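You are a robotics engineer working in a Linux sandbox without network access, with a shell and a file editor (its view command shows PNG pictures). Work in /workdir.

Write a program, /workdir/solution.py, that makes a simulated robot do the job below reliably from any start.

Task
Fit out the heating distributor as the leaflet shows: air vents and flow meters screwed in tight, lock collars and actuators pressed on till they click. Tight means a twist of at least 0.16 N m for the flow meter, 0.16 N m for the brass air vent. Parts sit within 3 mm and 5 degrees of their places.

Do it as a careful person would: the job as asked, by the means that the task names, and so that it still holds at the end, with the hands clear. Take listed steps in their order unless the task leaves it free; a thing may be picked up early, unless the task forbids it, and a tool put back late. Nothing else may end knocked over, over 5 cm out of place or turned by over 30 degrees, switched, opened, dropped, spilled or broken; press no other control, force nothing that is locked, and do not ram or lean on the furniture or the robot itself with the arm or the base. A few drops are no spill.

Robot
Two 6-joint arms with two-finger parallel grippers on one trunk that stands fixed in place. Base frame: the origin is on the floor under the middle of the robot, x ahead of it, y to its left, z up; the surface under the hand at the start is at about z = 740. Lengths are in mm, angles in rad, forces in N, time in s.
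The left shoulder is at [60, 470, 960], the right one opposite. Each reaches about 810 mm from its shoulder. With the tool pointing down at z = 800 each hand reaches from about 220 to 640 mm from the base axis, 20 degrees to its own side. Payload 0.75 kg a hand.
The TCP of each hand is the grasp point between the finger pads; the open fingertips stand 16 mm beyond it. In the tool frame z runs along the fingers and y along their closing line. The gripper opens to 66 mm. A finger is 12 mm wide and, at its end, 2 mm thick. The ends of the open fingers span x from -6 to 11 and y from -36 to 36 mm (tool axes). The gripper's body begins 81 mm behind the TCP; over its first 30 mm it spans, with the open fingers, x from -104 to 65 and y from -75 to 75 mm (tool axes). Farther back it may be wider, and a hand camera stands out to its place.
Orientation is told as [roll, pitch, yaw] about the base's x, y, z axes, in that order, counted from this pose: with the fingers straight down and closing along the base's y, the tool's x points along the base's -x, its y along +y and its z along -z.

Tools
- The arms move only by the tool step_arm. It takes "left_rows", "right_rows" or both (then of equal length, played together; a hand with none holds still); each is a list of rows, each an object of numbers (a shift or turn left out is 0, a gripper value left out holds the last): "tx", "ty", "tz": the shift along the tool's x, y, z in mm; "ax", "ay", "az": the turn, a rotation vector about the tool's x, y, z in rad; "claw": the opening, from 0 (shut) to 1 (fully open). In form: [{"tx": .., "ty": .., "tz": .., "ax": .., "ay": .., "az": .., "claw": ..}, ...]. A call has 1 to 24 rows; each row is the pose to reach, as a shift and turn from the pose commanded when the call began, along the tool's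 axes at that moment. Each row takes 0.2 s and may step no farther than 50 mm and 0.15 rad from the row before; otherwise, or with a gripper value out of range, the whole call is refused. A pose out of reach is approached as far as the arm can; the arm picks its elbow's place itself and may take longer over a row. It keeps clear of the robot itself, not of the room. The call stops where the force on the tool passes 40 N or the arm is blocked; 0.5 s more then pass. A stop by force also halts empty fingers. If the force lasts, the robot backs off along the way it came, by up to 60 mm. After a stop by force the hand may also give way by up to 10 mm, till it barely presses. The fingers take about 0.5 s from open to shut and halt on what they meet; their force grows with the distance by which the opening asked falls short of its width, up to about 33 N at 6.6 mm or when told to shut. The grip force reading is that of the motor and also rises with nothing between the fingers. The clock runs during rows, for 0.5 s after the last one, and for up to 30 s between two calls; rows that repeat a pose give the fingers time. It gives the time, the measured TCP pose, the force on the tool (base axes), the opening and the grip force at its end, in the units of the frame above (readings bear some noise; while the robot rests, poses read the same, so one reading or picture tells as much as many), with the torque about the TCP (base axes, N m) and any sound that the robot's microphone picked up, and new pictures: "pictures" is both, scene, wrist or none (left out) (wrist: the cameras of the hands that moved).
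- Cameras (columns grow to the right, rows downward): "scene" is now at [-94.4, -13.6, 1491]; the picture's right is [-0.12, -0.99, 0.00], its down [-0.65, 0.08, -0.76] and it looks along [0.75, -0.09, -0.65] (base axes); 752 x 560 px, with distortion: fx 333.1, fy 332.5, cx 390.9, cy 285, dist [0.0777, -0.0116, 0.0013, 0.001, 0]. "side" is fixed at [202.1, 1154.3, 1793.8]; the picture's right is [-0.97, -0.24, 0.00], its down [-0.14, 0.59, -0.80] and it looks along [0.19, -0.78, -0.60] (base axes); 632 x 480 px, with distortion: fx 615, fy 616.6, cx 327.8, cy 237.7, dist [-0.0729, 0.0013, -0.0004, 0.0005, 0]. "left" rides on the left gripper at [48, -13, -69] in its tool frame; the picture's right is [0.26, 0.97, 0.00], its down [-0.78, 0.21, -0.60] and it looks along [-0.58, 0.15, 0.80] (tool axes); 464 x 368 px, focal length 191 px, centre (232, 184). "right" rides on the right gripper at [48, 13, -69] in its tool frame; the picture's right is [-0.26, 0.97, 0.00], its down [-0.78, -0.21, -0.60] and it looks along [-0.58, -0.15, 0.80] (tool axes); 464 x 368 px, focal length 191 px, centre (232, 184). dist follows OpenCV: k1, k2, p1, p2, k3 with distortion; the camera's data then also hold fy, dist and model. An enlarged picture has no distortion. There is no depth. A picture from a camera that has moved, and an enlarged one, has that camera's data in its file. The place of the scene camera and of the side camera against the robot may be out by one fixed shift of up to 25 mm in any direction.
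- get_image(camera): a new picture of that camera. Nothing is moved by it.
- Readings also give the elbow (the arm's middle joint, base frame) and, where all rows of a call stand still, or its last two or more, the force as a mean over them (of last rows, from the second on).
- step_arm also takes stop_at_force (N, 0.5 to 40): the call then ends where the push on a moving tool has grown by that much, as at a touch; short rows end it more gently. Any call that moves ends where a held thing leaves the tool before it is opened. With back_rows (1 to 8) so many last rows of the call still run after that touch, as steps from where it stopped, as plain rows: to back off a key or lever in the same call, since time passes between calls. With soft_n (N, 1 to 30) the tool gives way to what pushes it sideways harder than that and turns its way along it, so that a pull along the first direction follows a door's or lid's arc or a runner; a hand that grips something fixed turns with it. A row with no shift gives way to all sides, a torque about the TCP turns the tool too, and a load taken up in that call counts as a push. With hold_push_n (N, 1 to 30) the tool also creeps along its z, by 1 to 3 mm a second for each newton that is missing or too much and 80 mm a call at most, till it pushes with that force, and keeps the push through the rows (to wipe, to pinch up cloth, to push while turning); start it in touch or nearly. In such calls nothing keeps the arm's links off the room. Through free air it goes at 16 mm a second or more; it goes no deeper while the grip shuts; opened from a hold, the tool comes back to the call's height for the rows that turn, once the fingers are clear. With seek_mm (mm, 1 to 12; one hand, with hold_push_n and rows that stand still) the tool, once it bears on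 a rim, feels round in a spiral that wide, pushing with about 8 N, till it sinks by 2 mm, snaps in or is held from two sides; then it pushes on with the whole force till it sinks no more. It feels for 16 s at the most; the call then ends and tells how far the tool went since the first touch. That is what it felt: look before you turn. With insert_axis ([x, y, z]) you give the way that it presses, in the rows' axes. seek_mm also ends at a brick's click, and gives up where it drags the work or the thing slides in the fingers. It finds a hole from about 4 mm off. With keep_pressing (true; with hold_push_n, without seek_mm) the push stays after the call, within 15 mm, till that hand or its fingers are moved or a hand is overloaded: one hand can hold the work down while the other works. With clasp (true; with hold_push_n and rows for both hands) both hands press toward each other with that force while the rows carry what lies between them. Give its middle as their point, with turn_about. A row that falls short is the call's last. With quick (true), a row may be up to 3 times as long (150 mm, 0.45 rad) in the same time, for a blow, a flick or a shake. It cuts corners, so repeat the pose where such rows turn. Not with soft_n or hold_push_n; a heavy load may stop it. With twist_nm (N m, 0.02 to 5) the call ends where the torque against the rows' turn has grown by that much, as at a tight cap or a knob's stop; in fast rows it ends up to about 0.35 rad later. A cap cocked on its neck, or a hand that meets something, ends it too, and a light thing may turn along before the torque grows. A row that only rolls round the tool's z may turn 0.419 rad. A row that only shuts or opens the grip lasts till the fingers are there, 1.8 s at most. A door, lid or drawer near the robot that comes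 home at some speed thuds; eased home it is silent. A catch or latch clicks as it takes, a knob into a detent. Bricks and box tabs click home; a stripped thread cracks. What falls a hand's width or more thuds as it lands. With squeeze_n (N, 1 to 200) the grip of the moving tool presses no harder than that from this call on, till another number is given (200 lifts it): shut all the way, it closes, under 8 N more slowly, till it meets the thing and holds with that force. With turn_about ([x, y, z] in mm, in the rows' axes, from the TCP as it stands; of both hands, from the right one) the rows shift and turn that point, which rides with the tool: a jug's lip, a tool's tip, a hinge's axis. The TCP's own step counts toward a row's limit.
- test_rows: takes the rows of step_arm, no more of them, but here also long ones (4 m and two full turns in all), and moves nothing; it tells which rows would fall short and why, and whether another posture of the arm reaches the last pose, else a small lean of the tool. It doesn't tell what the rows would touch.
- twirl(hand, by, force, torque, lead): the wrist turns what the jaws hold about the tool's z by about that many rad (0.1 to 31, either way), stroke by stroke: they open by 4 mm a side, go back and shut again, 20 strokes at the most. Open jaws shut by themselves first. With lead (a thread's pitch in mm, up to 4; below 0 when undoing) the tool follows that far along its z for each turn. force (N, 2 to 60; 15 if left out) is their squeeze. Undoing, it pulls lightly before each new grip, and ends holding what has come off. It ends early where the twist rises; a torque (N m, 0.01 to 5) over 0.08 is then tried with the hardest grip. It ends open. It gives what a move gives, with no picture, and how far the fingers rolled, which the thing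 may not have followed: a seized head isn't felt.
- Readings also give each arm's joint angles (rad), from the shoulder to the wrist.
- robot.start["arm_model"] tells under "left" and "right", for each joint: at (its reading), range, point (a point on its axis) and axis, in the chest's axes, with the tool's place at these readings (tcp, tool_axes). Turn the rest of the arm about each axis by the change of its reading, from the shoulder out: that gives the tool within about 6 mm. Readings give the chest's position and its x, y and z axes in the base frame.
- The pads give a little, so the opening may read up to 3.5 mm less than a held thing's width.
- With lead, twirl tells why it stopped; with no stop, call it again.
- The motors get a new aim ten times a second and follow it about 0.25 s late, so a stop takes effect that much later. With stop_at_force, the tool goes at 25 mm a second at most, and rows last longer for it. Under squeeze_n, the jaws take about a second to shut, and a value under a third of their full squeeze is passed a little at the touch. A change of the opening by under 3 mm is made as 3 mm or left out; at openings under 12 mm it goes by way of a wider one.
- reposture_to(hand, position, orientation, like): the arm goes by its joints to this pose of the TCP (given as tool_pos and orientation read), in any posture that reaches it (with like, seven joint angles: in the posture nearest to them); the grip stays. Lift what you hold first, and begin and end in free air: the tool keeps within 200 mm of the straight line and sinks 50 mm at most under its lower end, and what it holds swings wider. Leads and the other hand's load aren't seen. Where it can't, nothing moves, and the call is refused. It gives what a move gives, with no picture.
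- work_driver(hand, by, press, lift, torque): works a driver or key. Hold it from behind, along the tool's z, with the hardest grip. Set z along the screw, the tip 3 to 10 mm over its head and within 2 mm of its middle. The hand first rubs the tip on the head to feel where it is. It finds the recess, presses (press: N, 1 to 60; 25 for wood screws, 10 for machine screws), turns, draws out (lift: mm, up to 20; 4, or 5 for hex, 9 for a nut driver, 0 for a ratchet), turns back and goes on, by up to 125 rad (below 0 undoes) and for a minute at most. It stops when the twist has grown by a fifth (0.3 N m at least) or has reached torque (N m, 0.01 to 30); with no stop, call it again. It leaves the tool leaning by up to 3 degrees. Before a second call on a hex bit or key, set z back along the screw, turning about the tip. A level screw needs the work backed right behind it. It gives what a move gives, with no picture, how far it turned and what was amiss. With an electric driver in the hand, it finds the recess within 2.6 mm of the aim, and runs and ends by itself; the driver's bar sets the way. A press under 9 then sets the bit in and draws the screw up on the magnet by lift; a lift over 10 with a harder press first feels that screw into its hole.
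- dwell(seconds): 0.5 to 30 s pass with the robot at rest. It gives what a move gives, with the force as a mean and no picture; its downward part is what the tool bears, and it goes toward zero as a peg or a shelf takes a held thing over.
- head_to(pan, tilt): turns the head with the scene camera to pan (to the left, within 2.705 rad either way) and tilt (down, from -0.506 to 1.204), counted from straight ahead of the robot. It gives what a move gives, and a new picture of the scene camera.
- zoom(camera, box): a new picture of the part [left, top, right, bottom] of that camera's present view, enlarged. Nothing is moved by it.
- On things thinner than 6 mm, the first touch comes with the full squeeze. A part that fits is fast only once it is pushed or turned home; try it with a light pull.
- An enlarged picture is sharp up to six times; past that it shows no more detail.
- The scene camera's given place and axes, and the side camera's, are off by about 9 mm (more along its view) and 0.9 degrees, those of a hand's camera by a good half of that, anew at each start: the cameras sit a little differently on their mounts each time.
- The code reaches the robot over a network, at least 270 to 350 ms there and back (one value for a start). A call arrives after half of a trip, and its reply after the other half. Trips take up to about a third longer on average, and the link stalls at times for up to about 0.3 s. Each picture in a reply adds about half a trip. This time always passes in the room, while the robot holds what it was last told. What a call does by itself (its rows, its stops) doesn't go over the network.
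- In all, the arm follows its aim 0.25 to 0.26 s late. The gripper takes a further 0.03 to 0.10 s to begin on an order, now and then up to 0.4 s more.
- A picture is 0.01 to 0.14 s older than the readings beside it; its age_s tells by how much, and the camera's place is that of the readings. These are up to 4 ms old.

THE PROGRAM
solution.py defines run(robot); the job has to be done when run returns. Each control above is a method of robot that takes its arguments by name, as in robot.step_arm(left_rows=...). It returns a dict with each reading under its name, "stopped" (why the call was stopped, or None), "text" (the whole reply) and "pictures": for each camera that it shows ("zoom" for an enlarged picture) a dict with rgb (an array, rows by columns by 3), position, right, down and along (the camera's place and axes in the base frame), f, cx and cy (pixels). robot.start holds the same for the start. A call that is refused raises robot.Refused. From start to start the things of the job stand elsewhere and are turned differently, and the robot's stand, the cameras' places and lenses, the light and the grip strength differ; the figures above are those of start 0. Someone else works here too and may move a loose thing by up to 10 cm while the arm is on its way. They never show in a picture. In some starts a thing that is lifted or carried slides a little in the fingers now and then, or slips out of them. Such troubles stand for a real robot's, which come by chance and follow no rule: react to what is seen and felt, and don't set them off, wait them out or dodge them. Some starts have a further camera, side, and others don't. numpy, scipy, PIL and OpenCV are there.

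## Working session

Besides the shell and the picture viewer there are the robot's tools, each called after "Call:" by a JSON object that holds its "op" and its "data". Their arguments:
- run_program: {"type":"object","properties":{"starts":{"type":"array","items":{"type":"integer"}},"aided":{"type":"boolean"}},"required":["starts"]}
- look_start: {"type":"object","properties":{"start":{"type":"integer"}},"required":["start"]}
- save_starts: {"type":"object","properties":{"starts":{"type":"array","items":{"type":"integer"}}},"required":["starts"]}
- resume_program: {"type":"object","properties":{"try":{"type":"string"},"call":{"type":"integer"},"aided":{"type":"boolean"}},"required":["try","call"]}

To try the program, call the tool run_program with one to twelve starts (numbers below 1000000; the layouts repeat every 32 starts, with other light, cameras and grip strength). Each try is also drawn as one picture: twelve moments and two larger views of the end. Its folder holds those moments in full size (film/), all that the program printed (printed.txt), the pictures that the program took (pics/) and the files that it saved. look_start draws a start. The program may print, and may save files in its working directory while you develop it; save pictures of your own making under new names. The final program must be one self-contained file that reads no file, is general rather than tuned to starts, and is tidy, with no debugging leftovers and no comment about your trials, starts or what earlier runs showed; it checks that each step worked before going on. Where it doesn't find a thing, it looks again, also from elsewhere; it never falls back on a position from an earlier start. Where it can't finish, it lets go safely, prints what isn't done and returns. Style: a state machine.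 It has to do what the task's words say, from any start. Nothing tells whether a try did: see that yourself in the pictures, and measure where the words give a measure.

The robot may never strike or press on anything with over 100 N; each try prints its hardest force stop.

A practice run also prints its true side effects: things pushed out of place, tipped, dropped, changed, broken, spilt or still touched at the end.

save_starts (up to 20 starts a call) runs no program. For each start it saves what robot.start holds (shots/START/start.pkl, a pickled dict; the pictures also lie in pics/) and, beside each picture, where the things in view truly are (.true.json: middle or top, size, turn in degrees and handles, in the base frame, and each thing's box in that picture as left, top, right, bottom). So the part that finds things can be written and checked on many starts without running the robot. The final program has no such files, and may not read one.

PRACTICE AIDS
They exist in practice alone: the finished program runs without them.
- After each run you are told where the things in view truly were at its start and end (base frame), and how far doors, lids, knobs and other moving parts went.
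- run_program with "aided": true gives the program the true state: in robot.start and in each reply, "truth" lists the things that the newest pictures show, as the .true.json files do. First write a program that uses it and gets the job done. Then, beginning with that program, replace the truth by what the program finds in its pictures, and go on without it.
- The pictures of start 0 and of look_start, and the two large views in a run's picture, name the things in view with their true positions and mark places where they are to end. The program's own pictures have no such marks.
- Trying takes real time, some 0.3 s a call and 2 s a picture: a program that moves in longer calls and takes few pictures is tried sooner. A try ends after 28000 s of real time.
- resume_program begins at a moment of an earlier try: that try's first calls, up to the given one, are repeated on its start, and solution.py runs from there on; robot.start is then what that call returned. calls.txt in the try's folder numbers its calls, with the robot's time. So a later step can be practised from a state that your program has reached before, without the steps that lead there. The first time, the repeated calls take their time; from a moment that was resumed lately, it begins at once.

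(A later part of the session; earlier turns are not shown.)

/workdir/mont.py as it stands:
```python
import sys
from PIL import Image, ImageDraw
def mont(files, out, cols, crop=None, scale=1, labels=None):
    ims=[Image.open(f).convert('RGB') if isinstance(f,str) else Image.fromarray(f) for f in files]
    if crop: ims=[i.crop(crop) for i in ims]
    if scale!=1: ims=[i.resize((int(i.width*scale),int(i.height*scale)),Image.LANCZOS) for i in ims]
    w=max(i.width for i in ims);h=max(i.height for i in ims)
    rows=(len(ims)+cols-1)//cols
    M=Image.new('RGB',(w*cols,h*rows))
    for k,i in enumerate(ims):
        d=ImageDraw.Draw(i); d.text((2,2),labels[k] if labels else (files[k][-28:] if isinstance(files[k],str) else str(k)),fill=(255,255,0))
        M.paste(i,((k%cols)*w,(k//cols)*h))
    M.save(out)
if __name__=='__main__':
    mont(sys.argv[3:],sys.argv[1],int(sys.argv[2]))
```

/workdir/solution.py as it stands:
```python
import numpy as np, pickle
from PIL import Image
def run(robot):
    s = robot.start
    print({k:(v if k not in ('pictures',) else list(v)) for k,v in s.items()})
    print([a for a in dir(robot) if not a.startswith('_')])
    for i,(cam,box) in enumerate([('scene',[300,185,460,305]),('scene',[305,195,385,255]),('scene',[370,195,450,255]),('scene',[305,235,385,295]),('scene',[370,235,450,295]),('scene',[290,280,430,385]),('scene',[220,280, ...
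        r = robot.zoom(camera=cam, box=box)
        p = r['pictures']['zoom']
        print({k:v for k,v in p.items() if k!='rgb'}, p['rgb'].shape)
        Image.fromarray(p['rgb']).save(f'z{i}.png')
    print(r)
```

View /workdir/m.png

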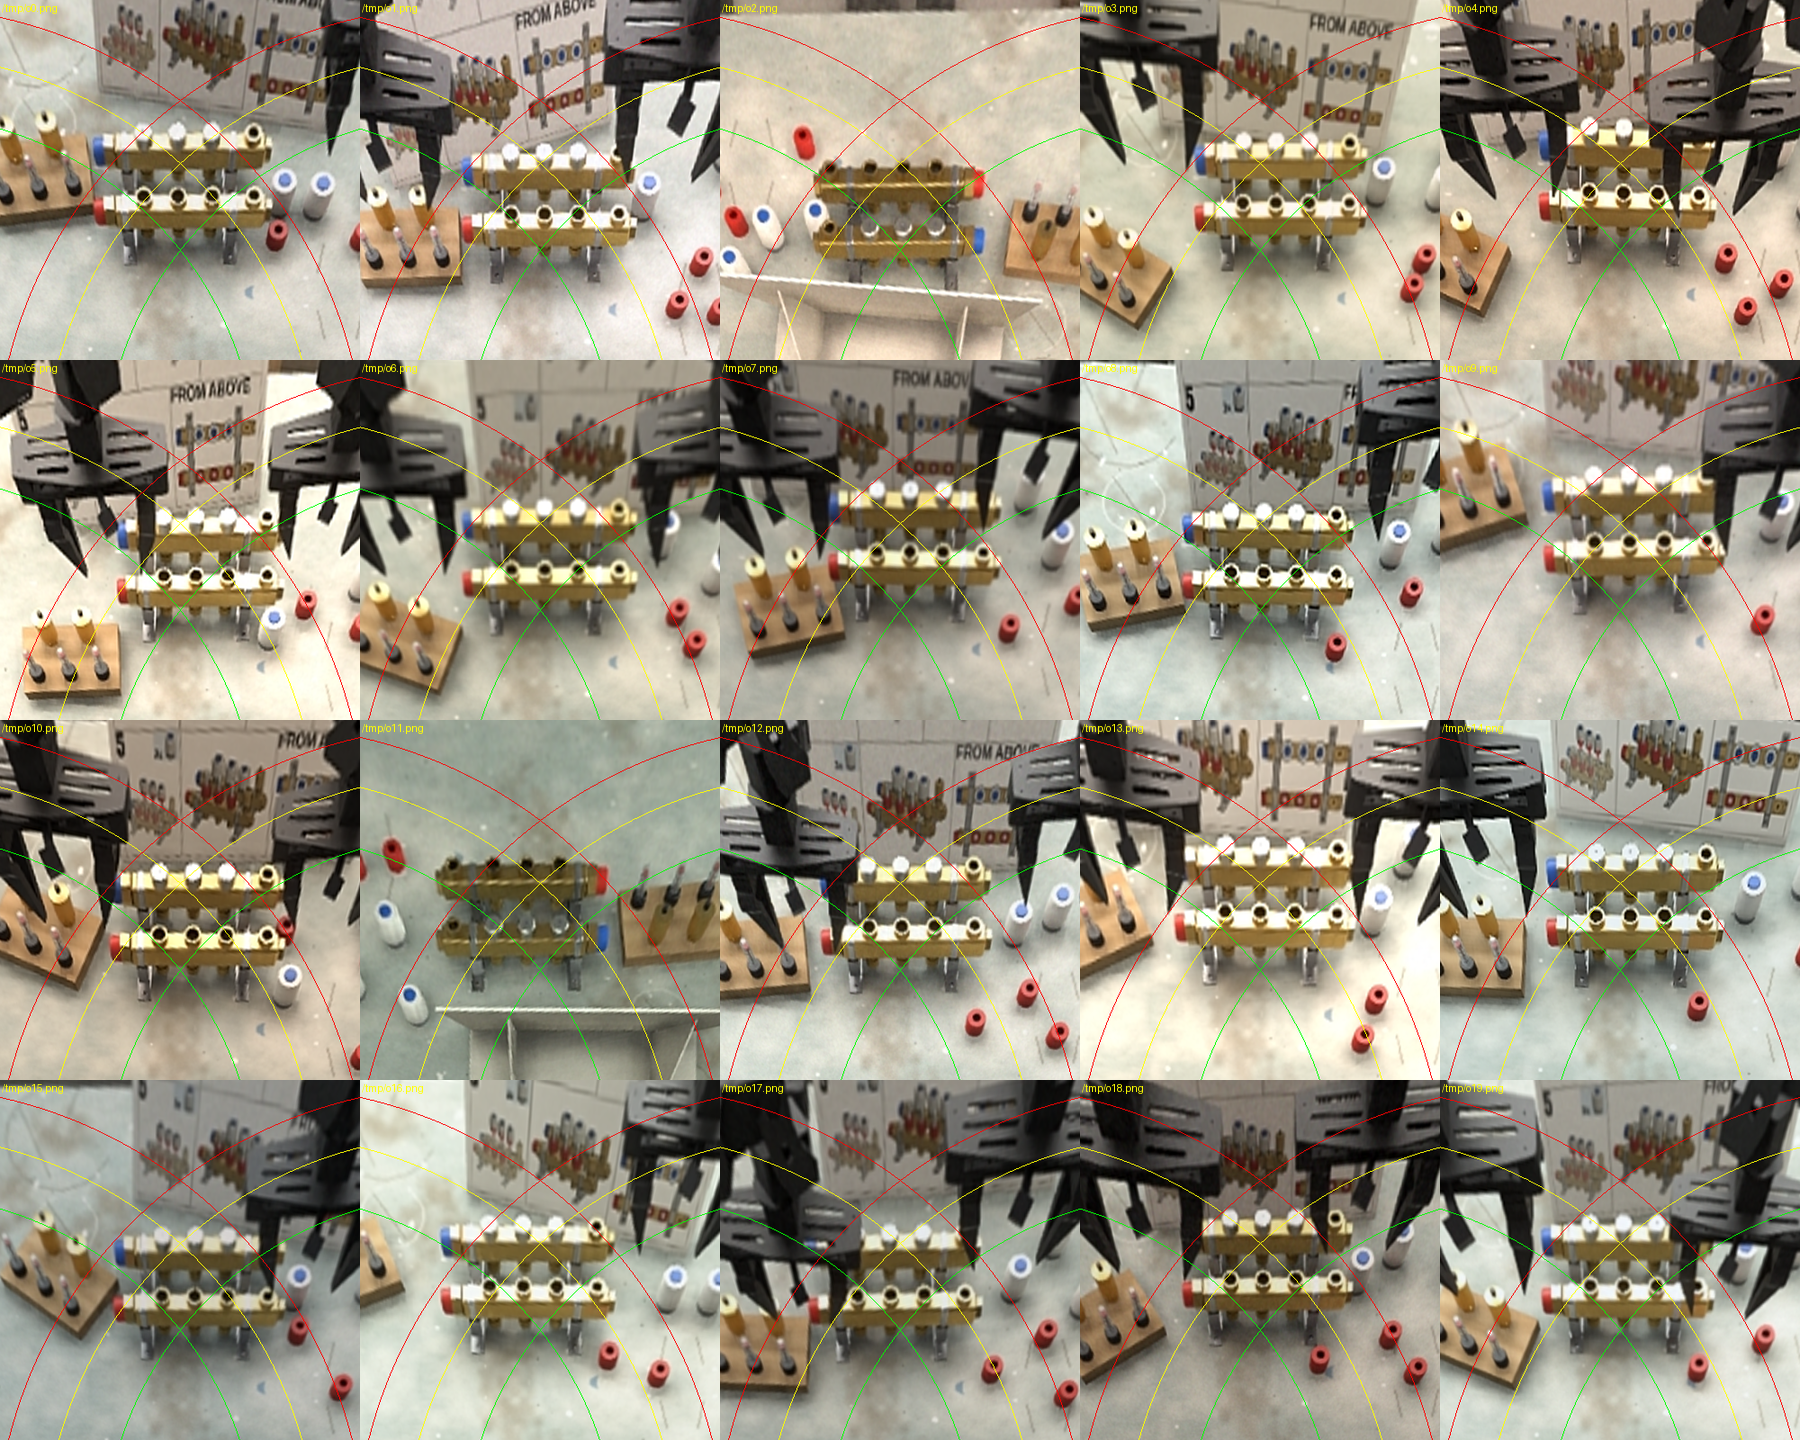

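```bash
mkdir -p /workdir/dev; cd /workdir/dev; cat > lib0.py <<'EOF'
import numpy as np, pickle, cv2, time
from scipy.spatial.transform import Rotation as Rot
np.set_printoptions(precision=2, suppress=True, linewidth=200)
R0=np.diag([-1.,1,-1])
def rv(v): return Rot.from_rotvec(v).as_matrix()
def lg(R): return Rot.from_matrix(R).as_rotvec()
def tilt_R(az,th):
    return rv([0,0,az])@rv([0,-th,0])@R0
SH={'left':np.array([60,470,960.]),'right':np.array([60,-470,960.])}
LOG=[]
class Bot:
    def __init__(s,robot):
        s.r=robot; s.last=robot.start; s.cmd={h:s.pose(h) for h in SH}
    def pose(s,h,r=None):
        r=r or s.last
        return np.array(r[h+'_tool_pos'],float), Rot.from_euler('xyz',r[h+'_orientation']).as_matrix()@R0
    def call(s,name,tag='',**k):
        r=getattr(s.r,name)(**k)
        if 'left_tool_pos' in r: s.last=r
        rec={a:b for a,b in r.items() if a!='pictures'}
        rec['pictures']={c:dict(p,rgb=cv2.imencode('.jpg',p['rgb'],[1,97])[1]) for c,p in r.get('pictures',{}).items()}
        rec.update(name=name,args=k,tag=tag,cmd=dict(s.cmd),last={a:b for a,b in s.last.items() if a not in('pictures','truth')})
        LOG.append(rec)
        return r
    def rows(s,h,poses,claw=None):
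        p0,Ra=s.cmd[h]; out=[]
        for p,R in poses:
            t=Ra.T@(p-p0); a=lg(Ra.T@R)
            d=dict(zip(('tx','ty','tz','ax','ay','az'),map(float,(*t,*a))))
            if claw is not None: d['claw']=claw
            out.append(d)
        return out
    def path(s,h,poses,claw=None,tag='',**k):
        for i in range(0,len(poses),24):
            ch=poses[i:i+24]; rows=s.rows(h,ch,claw); s.cmd[h]=ch[-1]
            r=s.call('step_arm',tag,**{h+'_rows':rows},**k)
            if r['stopped']: print('STOP',r['stopped']); break
        return r
    def go(s,h,p,R,step=40,astep=0.13,claw=None,hold=0,tag='',**k):
        p=np.array(p,float); p0,Ra=s.cmd[h]; a=lg(Ra.T@R)
        n=int(max(1,np.ceil(np.linalg.norm(p-p0)/step),np.ceil(np.linalg.norm(a)/astep)))
        return s.path(h,[(p0+(p-p0)*i/n,Ra@rv(a*i/n)) for i in range(1,n+1)]+[(p,R)]*hold,claw,tag,**k)
    def err(s,h):
        p,R=s.pose(h); return p-s.cmd[h][0], np.degrees(lg(R@s.cmd[h][1].T))
    def say(s,h,t=''):
        print(t,'t',s.last['time'],'pos',s.pose(h)[0],'err',*s.err(h),'F',s.last[h+'_ft_force'],'T',s.last[h+'_torque'],'w',s.last[h+'_grip_width'],s.last[h+'_gripper_force'],'q',s.last[h+'_joint angles'])
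    def zoom_at(s,cam,P,half,pic=None,tag=''):
        c=pic or s.r.start['pictures'][cam]
        d=np.array(P)-c['position']; z=d@c['along']
        u=c['cx']+c['f']*(d@c['right'])/z; v=c['cy']+c['f']*(d@c['down'])/z
        H,W=c['rgb'].shape[:2]
        w=max(half*c['f']/z,W/12); hh=w*H/W
        u=np.clip(u,w,W-w); v=np.clip(v,hh,H-hh)
        return s.call('zoom',tag,camera=cam,box=[float(u-w),float(v-hh),float(u+w),float(v+hh)])['pictures']['zoom']
def save():
    pickle.dump(LOG,open('log.pkl','wb'))
def run(robot):
    try: main(robot)
    finally: save()
EOF
cat > e1.py <<'EOF'
def main(robot):
    b=Bot(robot); h='right'
    b.go('left',[330,600,1050],tilt_R(0.3,0))
    b.go(h,[330,-200,1050],tilt_R(0.7,0)); b.say(h)
    r=b.call('head_to',pan=-0.15,tilt=0.85); sc=r['pictures']['scene']; print(r['text'])
    for az,th in ((0,0),(1.57,0),(-1.57,0),(2.8,0),(1.57,0.8),(1.57,1.3)):
        b.go(h,[330,-130,1050],tilt_R(az,th),tag='shape'); b.say(h,'shape')
        p,R=b.pose(h)
        b.zoom_at('scene',p-R[:,2]*70,170,sc,tag='shape'); b.zoom_at('side',p-R[:,2]*70,170,tag='shape')
    b.go(h,[400,-130,1000],tilt_R(0.7,0.5))
    for c in (0,0.2,0.4,0.6,0.8,1):
        r=b.go(h,*b.cmd[h],claw=c,hold=2,pictures='wrist',tag='claw'); b.say(h,'claw')
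    # small step response
    p,R=b.cmd[h]
    for ax in range(3):
        for d in (1,2,3,4,6,8,10,8,6,4,2,0,-2,-4,-6,-8,0):
            b.go(h,p+np.eye(3)[ax]*d,R); b.say(h,f'ax{ax} {d}')
    r=b.call('dwell',seconds=3); b.say(h,'dwell'); print(r['text'])
    r=b.call('test_rows',right_rows=[dict(tx=-300,tz=300)]); print(r)
EOF
cat > /workdir/dev/mk.sh <<'EOF'
#!/bin/bash
cd /workdir/dev; cat "$@" > ../solution.py
EOF
chmod +x mk.sh; ./mk.sh lib0.py e1.py
```

```text
(no output)
```

Call:
{"op": "run_program", "data": {"starts": [0], "aided": true}}

```text
start 0: the program ran to its end; ended at 99 s after 82 calls; force stops 0; side effects: none; picture: runs/003_start0/film.png
truly, at the start (base frame, mm): brass air vent middle [624.0, 274.0, 787.0], turned -83.0 degrees; brass air vent middle [632.0, 204.0, 787.0], turned -83.0 degrees; flow meter middle [553.0, 291.0, 788.0], turned -83.0 degrees; flow meter middle [560.0, 231.0, 788.0], turned -83.0 degrees; flow meter middle [567.0, 171.0, 788.0], turned -83.0 degrees; red lock collar middle [491.0, -183.0, 753.0], turned -96.0 degrees; red lock collar middle [489.0, -335.0, 753.0], turned -123.0 degrees; red lock collar middle [386.0, -388.0, 753.0], turned -74.0 degrees; white valve actuator middle [551.0, -188.0, 767.0], turned -98.0 degrees; white valve actuator middle [545.0, -253.0, 767.0], turned -82.0 degrees; white valve actuator middle [583.0, -370.0, 767.0], turned -69.0 degrees
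truly, at the end (base frame, mm): brass air vent middle [624.0, 274.0, 787.0], turned -83.0 degrees; brass air vent middle [632.0, 204.0, 787.0], turned -83.0 degrees; flow meter middle [553.0, 291.0, 788.0], turned -83.0 degrees; flow meter middle [560.0, 231.0, 788.0], turned -83.0 degrees; flow meter middle [567.0, 171.0, 788.0], turned -83.0 degrees; red lock collar middle [491.0, -183.0, 753.0], turned -96.0 degrees; red lock collar middle [489.0, -335.0, 753.0], turned -123.0 degrees; red lock collar middle [386.0, -388.0, 753.0], turned -74.0 degrees; white valve actuator middle [551.0, -188.0, 767.0], turned -98.0 degrees; white valve actuator middle [545.0, -253.0, 767.0], turned -82.0 degrees; white valve actuator middle [583.0, -370.0, 767.0], turned -69.0 degrees
.517, -0.152]
left_elbow: [59.9, 469.7, 1265.8]
right_tool_pos: [333.3, -132.2, 1036.8]
right_orientation: [-0.016, -0.427, -2.16]
right_ft_force: [1.1, 0.0, -2.4]
right_mean force: [0.09, 0.13, -3.0]
right_torque: [0.16, -0.13, 0.03]
right_grip_width: 65.9
right_gripper_force: 0.1
right_joint angles: [0.899, 0.611, 0.0, 0.801, -0.021, 2.155, 3.054]
right_elbow: [197.8, -297.2, 1171.0]
chest position: [0.1, -0.1, 959.9]
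chest axes: [[1.0, 0.0, 0.0], [0.0, 1.0, 0.0], [0.0, 0.0, 1.0]]
head pan, tilt: [-0.15, 0.848]
{'stopped': None, 'text': "right hand would fall short: row 1 (row 1: the arm would meet the robot's body; short by 70.0 mm and 0.0 rad; no clear posture reaches the last pose from here)", 'right hand would fall short': "row 1 (row 1: the arm would meet the robot's body; short by 70.0 mm and 0.0 rad; no clear posture reaches the last pose from here)", 'truth': [{'name': 'brass air vent', 'centre': [624.0, 274.0, 787.0], 'size': [33.0, 33.0, 72.0], 'yaw': -83.0, 'tilt': 0, 'foot_top_z': [751.0, 823.0]}, {'name': 'brass air vent', 'centre': [632.0, 204.0, 787.0], 'size': [33.0, 33.0, 72.0], 'yaw': -83.0, 'tilt': 0, 'foot_top_z': [751.0, 823.0]}, {'name': 'flow meter', 'centre': [553.0, 291.0, 788.0], 'size': [26.0, 26.0, 74.0], 'yaw': -83.0, 'tilt': 0, 'foot_top_z': [751.0, 825.0]}, {'name': 'flow meter', 'centre': [560.0, 231.0, 788.0], 'size': [26.0, 26.0, 74.0], 'yaw': -83.0, 'tilt': 0, 'foot_top_z': [751.0, 825.0]}, {'name': 'flow meter', 'centre': [567.0, 171.0, 788.0], 'size': [26.0, 26.0, 74.0], 'yaw': -83.0, 'tilt': 0, 'foot_top_z': [751.0, 825.0]}, {'name': 'red lock collar', 'centre': [491.0, -183.0, 753.0], 'size': [35.0, 35.0, 26.0], 'yaw': -96.0, 'tilt': 0, 'foot_top_z': [740.0, 766.0]}, {'name': 'red lock collar', 'centre': [489.0, -335.0, 753.0], 'size': [35.0, 35.0, 26.0], 'yaw': -123.0, 'tilt': 0, 'foot_top_z': [740.0, 766.0]}, {'name': 'red lock collar', 'centre': [386.0, -388.0, 753.0], 'size': [35.0, 35.0, 26.0], 'yaw': -74.0, 'tilt': 0, 'foot_top_z': [740.0, 766.0]}, {'name': 'white valve actuator', 'centre': [551.0, -188.0, 767.0], 'size': [43.0, 43.0, 55.0], 'yaw': -98.0, 'tilt': 0, 'foot_top_z': [740.0, 795.0]}, {'name': 'white valve actuator', 'centre': [545.0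, -253.0, 767.0], 'size': [43.0, 43.0, 55.0], 'yaw': -82.0, 'tilt': 0, 'foot_top_z': [740.0, 795.0]}, {'name': 'white valve actuator', 'centre': [583.0, -370.0, 767.0], 'size': [43.0, 43.0, 55.0], 'yaw': -69.0, 'tilt': 0, 'foot_top_z': [740.0, 795.0]}], 'pictures': {}}
```

```bash
cd /workdir; cut -c1-220 runs/002_start0/printed.txt; ls runs/002_start0/pics | grep png | tr '\n' ' '
```

```text
cut: runs/002_start0/printed.txt: No such file or directory
ls: cannot access 'runs/002_start0/pics': No such file or directory
```

```bash
cd /workdir; grep -v truth runs/003_start0/printed.txt | cut -c1-220 | head -60; ls runs/003_start0/pics | grep png | tr '\n' ' '; python3 -c "
from mont import mont
import glob
f=sorted(glob.glob('runs/003_start0/pics/*zoom.png'))
mont(f,'m.png',4,scale=0.65)"
```

```text
 t 3.4 pos [ 333.  -199.6 1044.8] err [ 3.   0.4 -5.2] [-0.76  0.56 -0.57] F [8.2, 7.2, 3.4] T [-0.23, 0.15, 0.03] w 65.9 0.1 q [0.782, 0.094, 0.0, 1.504, -0.002, 1.559, 0.093]
time: 4.8
left_tool_pos: [332.3, 601.6, 1046.3]
left_orientation: [0.0, 0.008, 0.295]
left_ft_force: [7.5, 4.0, 1.8]
left_torque: [0.07, -0.09, -0.02]
left_grip_width: 65.9
left_gripper_force: 0.1
left_joint angles: [-0.449, -0.18, 0.0, 1.815, -0.002, 1.515, -0.154]
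left_elbow: [63.9, 471.8, 1266.0]
right_tool_pos: [332.5, -199.4, 1044.4]
right_orientation: [-0.004, 0.016, 0.69]
right_ft_force: [7.0, 6.0, 4.2]
right_torque: [-0.2, 0.19, -0.04]
right_grip_width: 65.9
right_gripper_force: 0.1
right_joint angles: [0.784, 0.093, 0.0, 1.508, -0.002, 1.557, 0.093]
right_elbow: [122.0, -408.0, 1252.9]
chest position: [0.1, -0.1, 959.9]
chest axes: [[1.0, 0.0, 0.0], [0.0, 1.0, 0.0], [0.0, 0.0, 1.0]]
head pan, tilt: [-0.15, 0.848]
shape t 7.1 pos [ 329.9 -132.8 1052.7] err [-0.1 -2.8  2.7] [ 0.29 -0.4   0.12] F [-5.4, -8.0, -4.2] T [0.19, -0.21, 0.0] w 65.9 0.0 q [0.897, 0.246, 0.0, 1.271, -0.002, 1.616, 0.894]
shape t 11.6 pos [ 329.9 -131.3 1053. ] err [-0.1 -1.3  3. ] [ 0.11 -0.29 -0.57] F [-2.4, -4.7, -1.2] T [0.15, -0.01, -0.01] w 65.9 0.0 q [0.899, 0.253, 0.0, 1.262, -0.003, 1.623, -0.661]
shape t 19.2 pos [ 329.6 -131.2 1052. ] err [-0.4 -1.2  2. ] [-0.11 -0.17  0.34] F [-0.1, -0.3, 1.8] T [-0.19, 0.17, 0.01] w 65.9 0.0 q [0.901, 0.253, 0.0, 1.262, -0.003, 1.623, 2.463]
shape t 22.3 pos [ 330.1 -131.4 1051.7] err [ 0.1 -1.4  1.7] [-0.14 -0.18 75.76] F [-1.1, -0.9, 1.0] T [-0.17, 0.19, 0.0] w 65.9 0.0 q [0.899, 0.255, 0.0, 1.264, -0.003, 1.623, 3.058]
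shape t 24.4 pos [ 331.  -132.4 1051.9] err [ 1.  -2.4  1.9] [-17.56 -57.66 135.91] F [-4.1, -4.6, -2.7] T [0.05, -0.07, -0.01] w 65.9 0.1 q [0.894, 0.255, 0.0, 1.262, 0.003, 1.621, 3.058]
shape t 27.1 pos [ 332.9 -132.9 1051.6] err [ 2.9 -2.9  1.6] [-18.75 -63.67 133.21] F [-9.4, -12.5, -6.0] T [0.22, -0.1, 0.02] w 65.9 0.0 q [0.899, 0.606, 0.0, 0.756, -0.023, 2.19, 3.056]
claw t 31.0 pos [ 333.2 -132.3 1051.2] err [-66.8  -2.3  51.2] [   4.43    6.27 -164.23] F [2.4, 1.0, 2.6] T [0.07, 0.03, -0.02] w 0.0 25.5 q [0.899, 0.607, 0.0, 0.756, -0.023, 2.187, 3.056]
claw t 32.8 pos [ 333.1 -132.2 1051.1] err [-66.9  -2.2  51.1] [   4.43    6.27 -164.23] F [-6.9, -8.1, -4.3] T [0.26, -0.09, 0.05] w 13.0 0.0 q [0.901, 0.607, 0.0, 0.754, -0.023, 2.187, 3.056]
claw t 35.3 pos [ 333.  -132.1 1051.2] err [-67.   -2.1  51.2] [   4.43    6.27 -164.23] F [-1.3, -2.9, -2.1] T [0.07, -0.11, -0.01] w 25.9 0.0 q [0.901, 0.607, 0.0, 0.754, -0.023, 2.187, 3.056]
claw t 37.3 pos [ 333.  -132.1 1051.2] err [-67.   -2.1  51.2] [   4.43    6.27 -164.23] F [-1.4, -2.3, -1.9] T [0.07, -0.13, -0.01] w 40.0 0.1 q [0.901, 0.607, 0.0, 0.754, -0.023, 2.189, 3.056]
claw t 39.1 pos [ 333.  -132.1 1051.3] err [-67.   -2.1  51.3] [   4.43    6.27 -164.23] F [-2.0, -2.2, -1.5] T [0.05, -0.13, 0.01] w 52.9 0.1 q [0.901, 0.607, 0.0, 0.752, -0.023, 2.189, 3.056]
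claw t 40.9 pos [ 333.  -132.  1051.3] err [-67.   -2.   51.3] [   4.43    6.27 -164.23] F [-1.4, -2.0, -1.6] T [0.07, -0.1, -0.03] w 65.9 0.1 q [0.901, 0.609, 0.0, 0.752, -0.023, 2.189, 3.056]
ax0 1 t 42.3 pos [ 332.8 -132.  1047.4] err [-68.2  -2.   47.4] [   4.11    5.9  -164.31] F [2.9, 4.1, 2.0] T [-0.12, 0.05, 0.01] w 65.9 0.0 q [0.901, 0.607, 0.0, 0.768, -0.023, 2.178, 3.056]
ax0 2 t 43.4 pos [ 332.  -132.8 1045.4] err [-70.   -2.8  45.4] [   3.54    5.51 -164.22] F [7.0, 8.8, 4.9] T [-0.22, 0.12, 0.0] w 65.9 0.1 q [0.901, 0.607, 0.0, 0.778, -0.023, 2.176, 3.056]
ax0 3 t 44.4 pos [ 332.  -132.8 1045.3] err [-71.   -2.8  45.3] [   3.54    5.51 -164.22] F [6.5, 8.5, 3.7] T [-0.27, 0.14, -0.06] w 65.9 0.1 q [0.901, 0.607, 0.0, 0.778, -0.023, 2.176, 3.056]
ax0 4 t 45.5 pos [ 331.8 -133.3 1042.1] err [-72.2  -3.3  42.1] [   3.16    5.08 -164.3 ] F [8.5, 10.4, 4.6] T [-0.2, 0.11, -0.02] w 65.9 0.1 q [0.901, 0.607, 0.0, 0.792, -0.023, 2.171, 3.056]
ax0 6 t 46.5 pos [ 331.2 -133.9 1040. ] err [-74.8  -3.9  40. ] [   2.83    4.71 -164.26] F [10.3, 11.7, 4.4] T [-0.24, 0.09, -0.03] w 65.9 0.1 q [0.901, 0.606, 0.0, 0.803, -0.023, 2.166, 3.058]
ax0 8 t 47.5 pos [ 329.6 -133.9 1038. ] err [-78.4  -3.9  38. ] [   2.67    4.52 -164.38] F [12.3, 13.1, 4.8] T [-0.21, 0.1, 0.01] w 65.9 0.0 q [0.902, 0.602, 0.0, 0.817, -0.021, 2.159, 3.061]
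ax0 10 t 48.6 pos [ 328.2 -135.2 1038. ] err [-81.8  -5.2  38. ] [   2.67    4.52 -164.38] F [11.2, 12.4, 4.3] T [-0.25, 0.09, -0.03] w 65.9 0.1 q [0.904, 0.592, 0.0, 0.834, -0.021, 2.152, 3.061]
ax0 8 t 49.6 pos [ 328.1 -135.2 1038.1] err [-79.9  -5.2  38.1] [   2.67    4.52 -164.38] F [2.7, 4.2, -0.6] T [-0.09, 0.0, -0.02] w 65.9 0.1 q [0.904, 0.592, 0.0, 0.834, -0.021, 2.152, 3.061]
ax0 6 t 50.7 pos [ 329.1 -134.  1041.4] err [-76.9  -4.   41.4] [   3.33    5.26 -164.35] F [-3.7, -4.6, -4.9] T [0.19, -0.2, 0.0] w 65.9 0.1 q [0.904, 0.592, 0.0, 0.82, -0.021, 2.155, 3.061]
ax0 4 t 51.7 pos [ 329.5 -133.3 1044.6] err [-74.5  -3.3  44.6] [   3.83    5.59 -164.27] F [-5.1, -7.4, -4.8] T [0.18, -0.17, 0.02] w 65.9 0.1 q [0.904, 0.592, 0.0, 0.806, -0.021, 2.161, 3.061]
ax0 2 t 52.8 pos [ 330.  -132.5 1049. ] err [-72.   -2.5  49. ] [   4.32    6.15 -164.24] F [-8.5, -9.2, -6.4] T [0.22, -0.18, -0.04] w 65.9 0.1 q [0.904, 0.592, 0.0, 0.789, -0.021, 2.169, 3.061]
ax0 0 t 53.9 pos [ 331.  -132.4 1051.3] err [-69.   -2.4  51.3] [   4.54    6.51 -164.13] F [-9.9, -11.3, -6.4] T [0.24, -0.17, -0.03] w 65.9 0.0 q [0.902, 0.595, 0.0, 0.773, -0.021, 2.176, 3.06]
ax0 -2 t 54.9 pos [ 333.1 -131.9 1051.3] err [-64.9  -1.9  51.3] [   4.59    6.69 -164.15] F [-9.8, -11.2, -6.6] T [0.26, -0.11, 0.02] w 65.9 0.1 q [0.899, 0.604, 0.0, 0.759, -0.021, 2.182, 3.054]
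ax0 -4 t 55.9 pos [ 335.  -131.4 1050.7] err [-61.   -1.4  50.7] [   4.48    6.56 -164.16] F [-10.8, -11.8, -6.6] T [0.25, -0.14, 0.03] w 65.9 0.1 q [0.897, 0.614, 0.0, 0.744, -0.023, 2.187, 3.053]
ax0 -6 t 57.0 pos [ 336.9 -131.9 1050. ] err [-57.1  -1.9  50. ] [   4.48    6.56 -164.16] F [-9.9, -12.4, -5.7] T [0.26, -0.14, -0.03] w 65.9 0.1 q [0.894, 0.618, 0.0, 0.738, -0.024, 2.189, 3.047]
ax0 -8 t 58.1 pos [ 337.7 -131.1 1049.9] err [-54.3  -1.1  49.9] [   4.59    6.69 -164.15] F [-8.9, -12.8, -7.3] T [0.27, -0.11, 0.01] w 65.9 0.1 q [0.894, 0.625, 0.0, 0.728, -0.024, 2.192, 3.047]
ax0 0 t 59.1 pos [ 335.4 -132.3 1043. ] err [-64.6  -2.3  43. ] [   3.27    5.2  -164.24] F [8.4, 9.7, 5.0] T [-0.22, 0.11, 0.0] w 65.9 0.1 q [0.895, 0.623, 0.0, 0.761, -0.024, 2.183, 3.051]
ax1 1 t 60.1 pos [ 334.7 -132.4 1040.5] err [-65.3  -3.4  40.5] [   2.94    4.83 -164.31] F [10.1, 12.3, 5.2] T [-0.23, 0.14, 0.02] w 65.9 0.0 q [0.897, 0.623, 0.0, 0.771, -0.024, 2.18, 3.053]
ax1 2 t 61.2 pos [ 334.3 -133.1 1039.3] err [-65.7  -5.1  39.3] [   2.77    4.64 -164.26] F [10.9, 12.5, 5.7] T [-0.23, 0.15, -0.03] w 65.9 0.1 q [0.897, 0.623, 0.0, 0.777, -0.024, 2.178, 3.053]
ax1 3 t 62.2 pos [ 334.2 -133.2 1039.3] err [-65.8  -6.2  39.3] [   2.77    4.64 -164.26] F [10.0, 12.9, 4.4] T [-0.27, 0.15, 0.02] w 65.9 0.1 q [0.897, 0.621, 0.0, 0.778, -0.024, 2.176, 3.053]
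ax1 4 t 63.3 pos [ 334.3 -134.2 1037.8] err [-65.7  -8.2  37.8] [   2.44    4.5  -164.38] F [10.5, 14.6, 4.6] T [-0.2, 0.17, -0.04] w 65.9 0.1 q [0.895, 0.62, 0.0, 0.789, -0.024, 2.171, 3.051]
ax1 6 t 64.3 pos [ 334.7 -135.2 1037.5] err [-65.3 -11.2  37.5] [   2.44    4.72 -164.31] F [10.6, 13.6, 4.3] T [-0.17, 0.19, -0.01] w 65.9 0.0 q [0.894, 0.614, 0.0, 0.799, -0.024, 2.168, 3.047]
ax1 8 t 65.4 pos [ 335.4 -137.5 1037.5] err [-64.6 -15.5  37.5] [   2.44    4.72 -164.31] F [11.0, 14.4, 4.1] T [-0.21, 0.21, -0.03] w 65.9 0.0 q [0.888, 0.607, 0.0, 0.812, -0.026, 2.161, 3.044]
ax1 10 t 66.4 pos [ 335.5 -138.3 1037.6] err [-64.5 -18.3  37.6] [   2.44    4.72 -164.31] F [11.3, 13.7, 5.1] T [-0.15, 0.16, 0.01] w 65.9 0.0 q [0.888, 0.602, 0.0, 0.819, -0.026, 2.157, 3.042]
ax1 8 t 67.5 pos [ 335.6 -138.8 1038.2] err [-64.4 -16.8  38.2] [   2.61    4.79 -164.34] F [4.3, 4.1, -0.2] T [0.02, 0.02, -0.01] w 65.9 0.0 q [0.887, 0.6, 0.0, 0.819, -0.026, 2.157, 3.042]
ax1 6 t 68.5 pos [ 335.8 -137.9 1039.9] err [-64.2 -13.9  39.9] [   3.      5.11 -164.35] F [-1.9, -3.7, -3.9] T [0.19, -0.21, 0.03] w 65.9 0.1 q [0.888, 0.6, 0.0, 0.812, -0.026, 2.159, 3.042]
ax1 4 t 69.7 pos [ 335.8 -137.1 1042.3] err [-64.2 -11.1  42.3] [   3.43    5.39 -164.23] F [-3.6, -4.7, -5.8] T [0.21, -0.24, -0.01] w 65.9 0.1 q [0.89, 0.6, 0.0, 0.801, -0.026, 2.162, 3.044]
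000_left.png 000_right.png 000_scene.png 000_side.png 003_scene.png 005_zoom.png 006_zoom.png 009_zoom.png 010_zoom.png 014_zoom.png 015_zoom.png 017_zoom.png 018_zoom.png 021_zoom.png 022_zoom.png 024_zoom.png 025_zoom.png 027_right.png 029_right.png 030_right.png 031_right.png 033_right.png 034_right.png 
```

View /workdir/m.png

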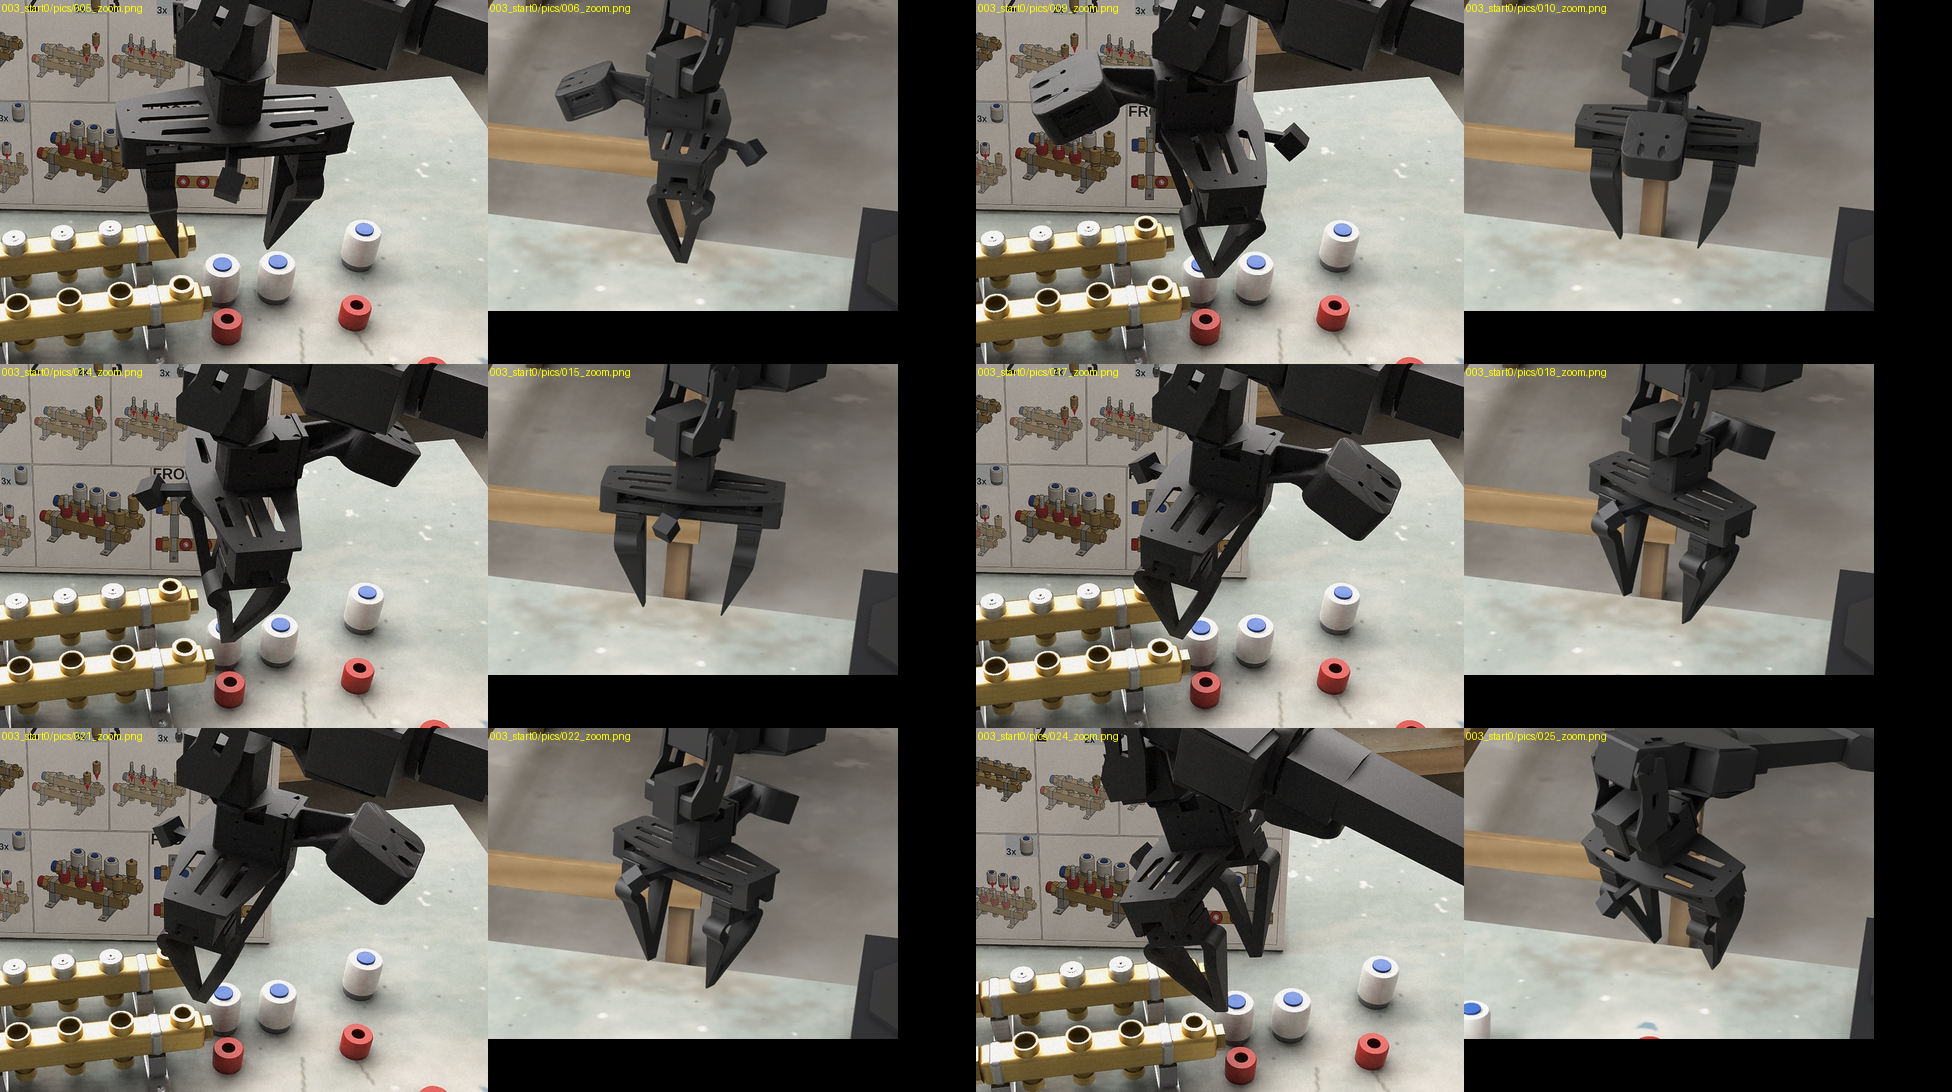

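```bash
cd /workdir/dev; cat > e2.py <<'EOF'
def main(robot):
    b=Bot(robot); h='right'
    b.go('left',[330,600,1050],tilt_R(0.3,0))
    b.go(h,[330,-200,1050],tilt_R(0.7,0))
    r=b.call('head_to',pan=-0.15,tilt=0.85); sc=r['pictures']['scene']
    P=np.array([330,-150,1080.]); d=P-sc['position']; d/=np.linalg.norm(d)
    z=np.cross(d,[0,0,1]); z/=-np.linalg.norm(z)   # to the left
    z=z*0.6+np.cross(z,d)*0.8*np.sign(-np.cross(z,d)[2])
    for R in (np.stack([np.cross(-d,z),-d,z],1),np.stack([-d,np.cross(z,-d),z],1)):
        b.go(h,P+R[:,2]*50,R,tag='shape'); b.say(h,'shape')
        p,R=b.pose(h)
        b.zoom_at('scene',p-R[:,2]*70,170,sc,tag='shape'); b.zoom_at('scene',p-R[:,2]*35,80,sc,tag='shape')
    b.go(h,*b.cmd[h],claw=0,hold=3);b.zoom_at('scene',p-R[:,2]*35,80,sc,tag='shape')
    b.go(h,[330,-200,1050],tilt_R(0.7,0),claw=1)
    for h,poses in (('right',[((502,-133,930),0.65,0.0),((502,-133,900),0.65,0.3),((598,-131,900),0.56,0.5),((598,-131,900),1.2,0.5),((598,-131,900),0,0.5),((600,-65,900),0.65,0.6),((503,-11,900),0.8,0.5),((503,44,900),0.86,0.7),((600,-10,900),0.7,0.8),((491,-183,880),0.6,0.6),((489,-335,830),0.3,0.6),((330,-400,1000),0.3,0)]),
                    ('left',[((400,300,1000),-0.4,0),((503,44,900),-0.77,0.4),((503,-11,900),-0.8,0.5),((503,-66,900),-0.9,0.8),((600,45,900),-0.67,0.7),((567,171,900),-0.5,0.6),((632,204,900),-0.4,0.6),((400,300,1000),-0.4,0)])):
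        for p,az,th in poses:
            b.go(h,p,tilt_R(az,th),pictures='wrist',tag='view'); b.say(h,'view')
            if p[2]<990:
                b.call('zoom','viewz',camera=h,box=[116,60,348,244])
    b.zoom_at('scene',[550,-30,800],210,sc,tag='dist'); b.zoom_at('side',[550,-30,800],210,tag='dist')
EOF
./mk.sh lib0.py e2.py
```

```text
(no output)
```

Call:
{"op": "run_program", "data": {"starts": [0]}}

```text
start 0: the program ran to its end; ended at 69 s after 51 calls; force stops 0; side effects: none; picture: runs/004_start0/film.png
truly, at the start (base frame, mm): brass air vent middle [624.0, 274.0, 787.0], turned -83.0 degrees; brass air vent middle [632.0, 204.0, 787.0], turned -83.0 degrees; flow meter middle [553.0, 291.0, 788.0], turned -83.0 degrees; flow meter middle [560.0, 231.0, 788.0], turned -83.0 degrees; flow meter middle [567.0, 171.0, 788.0], turned -83.0 degrees; red lock collar middle [491.0, -183.0, 753.0], turned -96.0 degrees; red lock collar middle [489.0, -335.0, 753.0], turned -123.0 degrees; red lock collar middle [386.0, -388.0, 753.0], turned -74.0 degrees; white valve actuator middle [551.0, -188.0, 767.0], turned -98.0 degrees; white valve actuator middle [545.0, -253.0, 767.0], turned -82.0 degrees; white valve actuator middle [583.0, -370.0, 767.0], turned -69.0 degrees
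truly, at the end (base frame, mm): brass air vent middle [624.0, 274.0, 787.0], turned -83.0 degrees; brass air vent middle [632.0, 204.0, 787.0], turned -83.0 degrees; flow meter middle [553.0, 291.0, 788.0], turned -83.0 degrees; flow meter middle [560.0, 231.0, 788.0], turned -83.0 degrees; flow meter middle [567.0, 171.0, 788.0], turned -83.0 degrees; red lock collar middle [491.0, -183.0, 753.0], turned -96.0 degrees; red lock collar middle [489.0, -335.0, 753.0], turned -123.0 degrees; red lock collar middle [386.0, -388.0, 753.0], turned -74.0 degrees; white valve actuator middle [551.0, -188.0, 767.0], turned -98.0 degrees; white valve actuator middle [544.0, -337.0, 767.0], turned -88.0 degrees; white valve actuator middle [583.0, -370.0, 767.0], turned -69.0 degrees; drilled wooden block middle [594.0, 235.0, 751.0], turned -83.0 degrees
 1.7  -1.  -20.3] [-0.96  1.07 -0.  ] F [11.8, 11.2, -1.8] T [0.19, -0.17, 0.01] w 65.9 0.0 q [0.799, 0.794, 0.0, 1.014, 0.002, 0.859, -0.002]
view t 38.3 pos [502.3  42.2 901.1] err [-0.7 -1.8  1.1] [-0.52  0.45 -0.06] F [-9.5, -10.7, 0.7] T [-0.15, 0.2, 0.04] w 65.9 0.1 q [0.859, 0.808, 0.0, 0.995, 0.002, 0.651, -0.002]
view t 40.4 pos [596.7 -11.  900.5] err [-3.3 -1.   0.5] [-0.41  0.48  0.23] F [-10.6, -11.0, 1.7] T [-0.15, 0.25, -0.01] w 65.9 0.0 q [0.709, 0.89, 0.0, 0.885, -0.005, 0.576, 0.009]
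view t 43.2 pos [ 490.5 -181.2  868.1] err [ -0.5   1.8 -11.9] [-0.63  1.09  0.18] F [7.3, 5.9, -1.6] T [-0.16, 0.21, 0.04] w 65.9 0.0 q [0.588, 0.389, 0.0, 1.822, 0.026, 0.354, -0.038]
view t 45.7 pos [ 487.6 -330.6  822.8] err [-1.4  4.4 -7.2] [0.25 0.98 0.35] F [7.2, 2.1, -2.8] T [-0.06, 0.27, 0.06] w 65.9 0.1 q [0.314, 0.33, 0.0, 2.142, 0.031, 0.087, -0.021]
view t 48.7 pos [ 329.6 -400.1  993.1] err [-0.4 -0.1 -6.9] [0.32 0.7  0.11] F [0.3, 1.6, -5.3] T [0.12, -0.26, -0.01] w 65.9 0.1 q [0.248, -0.229, 0.0, 2.044, 0.009, 1.339, -0.056]
view t 51.3 pos [398.5 303.  997.4] err [-1.5  3.  -2.6] [1.15 0.08 0.4 ] F [-7.5, 3.8, -3.7] T [-0.09, -0.19, 0.05] w 65.9 0.0 q [0.468, 0.086, 0.0, 1.677, -0.017, 1.391, 0.079]
view t 54.0 pos [501.2  50.9 891.7] err [-1.8  6.9 -8.3] [1.65 0.48 0.46] F [-10.7, 10.4, -0.3] T [0.16, 0.2, 0.04] w 65.9 0.1 q [0.764, 0.724, 0.0, 1.073, -0.017, 0.97, 0.005]
view t 55.9 pos [503.6  -4.7 890.4] err [ 0.6  6.3 -9.6] [1.93 0.39 0.1 ] F [-11.9, 13.0, -0.5] T [0.11, 0.09, -0.03] w 65.9 0.0 q [0.829, 0.84, 0.0, 0.894, -0.037, 0.939, 0.04]
view t 58.0 pos [506.5 -62.  895.1] err [ 3.5  4.  -4.9] [ 1.55 -0.12  0.31] F [1.3, -3.3, 4.0] T [0.17, 0.09, 0.03] w 65.9 0.1 q [0.873, 0.845, 0.0, 0.986, 0.005, 0.531, -0.035]
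view t 60.3 pos [597.8  47.1 892.1] err [-2.2  2.1 -7.9] [ 1.54  0.15 -0.29] F [-14.0, 12.3, -0.2] T [-0.15, -0.09, -0.03] w 65.9 0.2 q [0.67, 0.853, 0.0, 0.935, -0.017, 0.672, -0.003]
view t 62.6 pos [565.  172.5 874.6] err [ -2.    1.5 -25.4] [ 2.25  1.96 -0.49] F [12.1, -6.6, -2.5] T [0.1, 0.21, 0.03] w 65.9 0.0 q [0.545, 0.578, 0.0, 1.459, -0.065, 0.557, 0.075]
view t 64.5 pos [628.3 207.  895.2] err [-3.7  3.  -4.8] [ 1.1   0.03 -0.07] F [-11.8, 6.0, 0.5] T [-0.07, -0.13, -0.02] w 65.9 0.0 q [0.447, 0.663, 0.0, 1.243, -0.066, 0.648, 0.08]
view t 67.4 pos [406.4 300.6 988.7] err [  6.4   0.6 -11.3] [1.49 0.74 0.22] F [10.3, -3.5, -0.4] T [-0.06, -0.13, -0.03] w 65.9 0.2 q [0.464, 0.127, 0.0, 1.651, -0.017, 1.389, 0.07]
```

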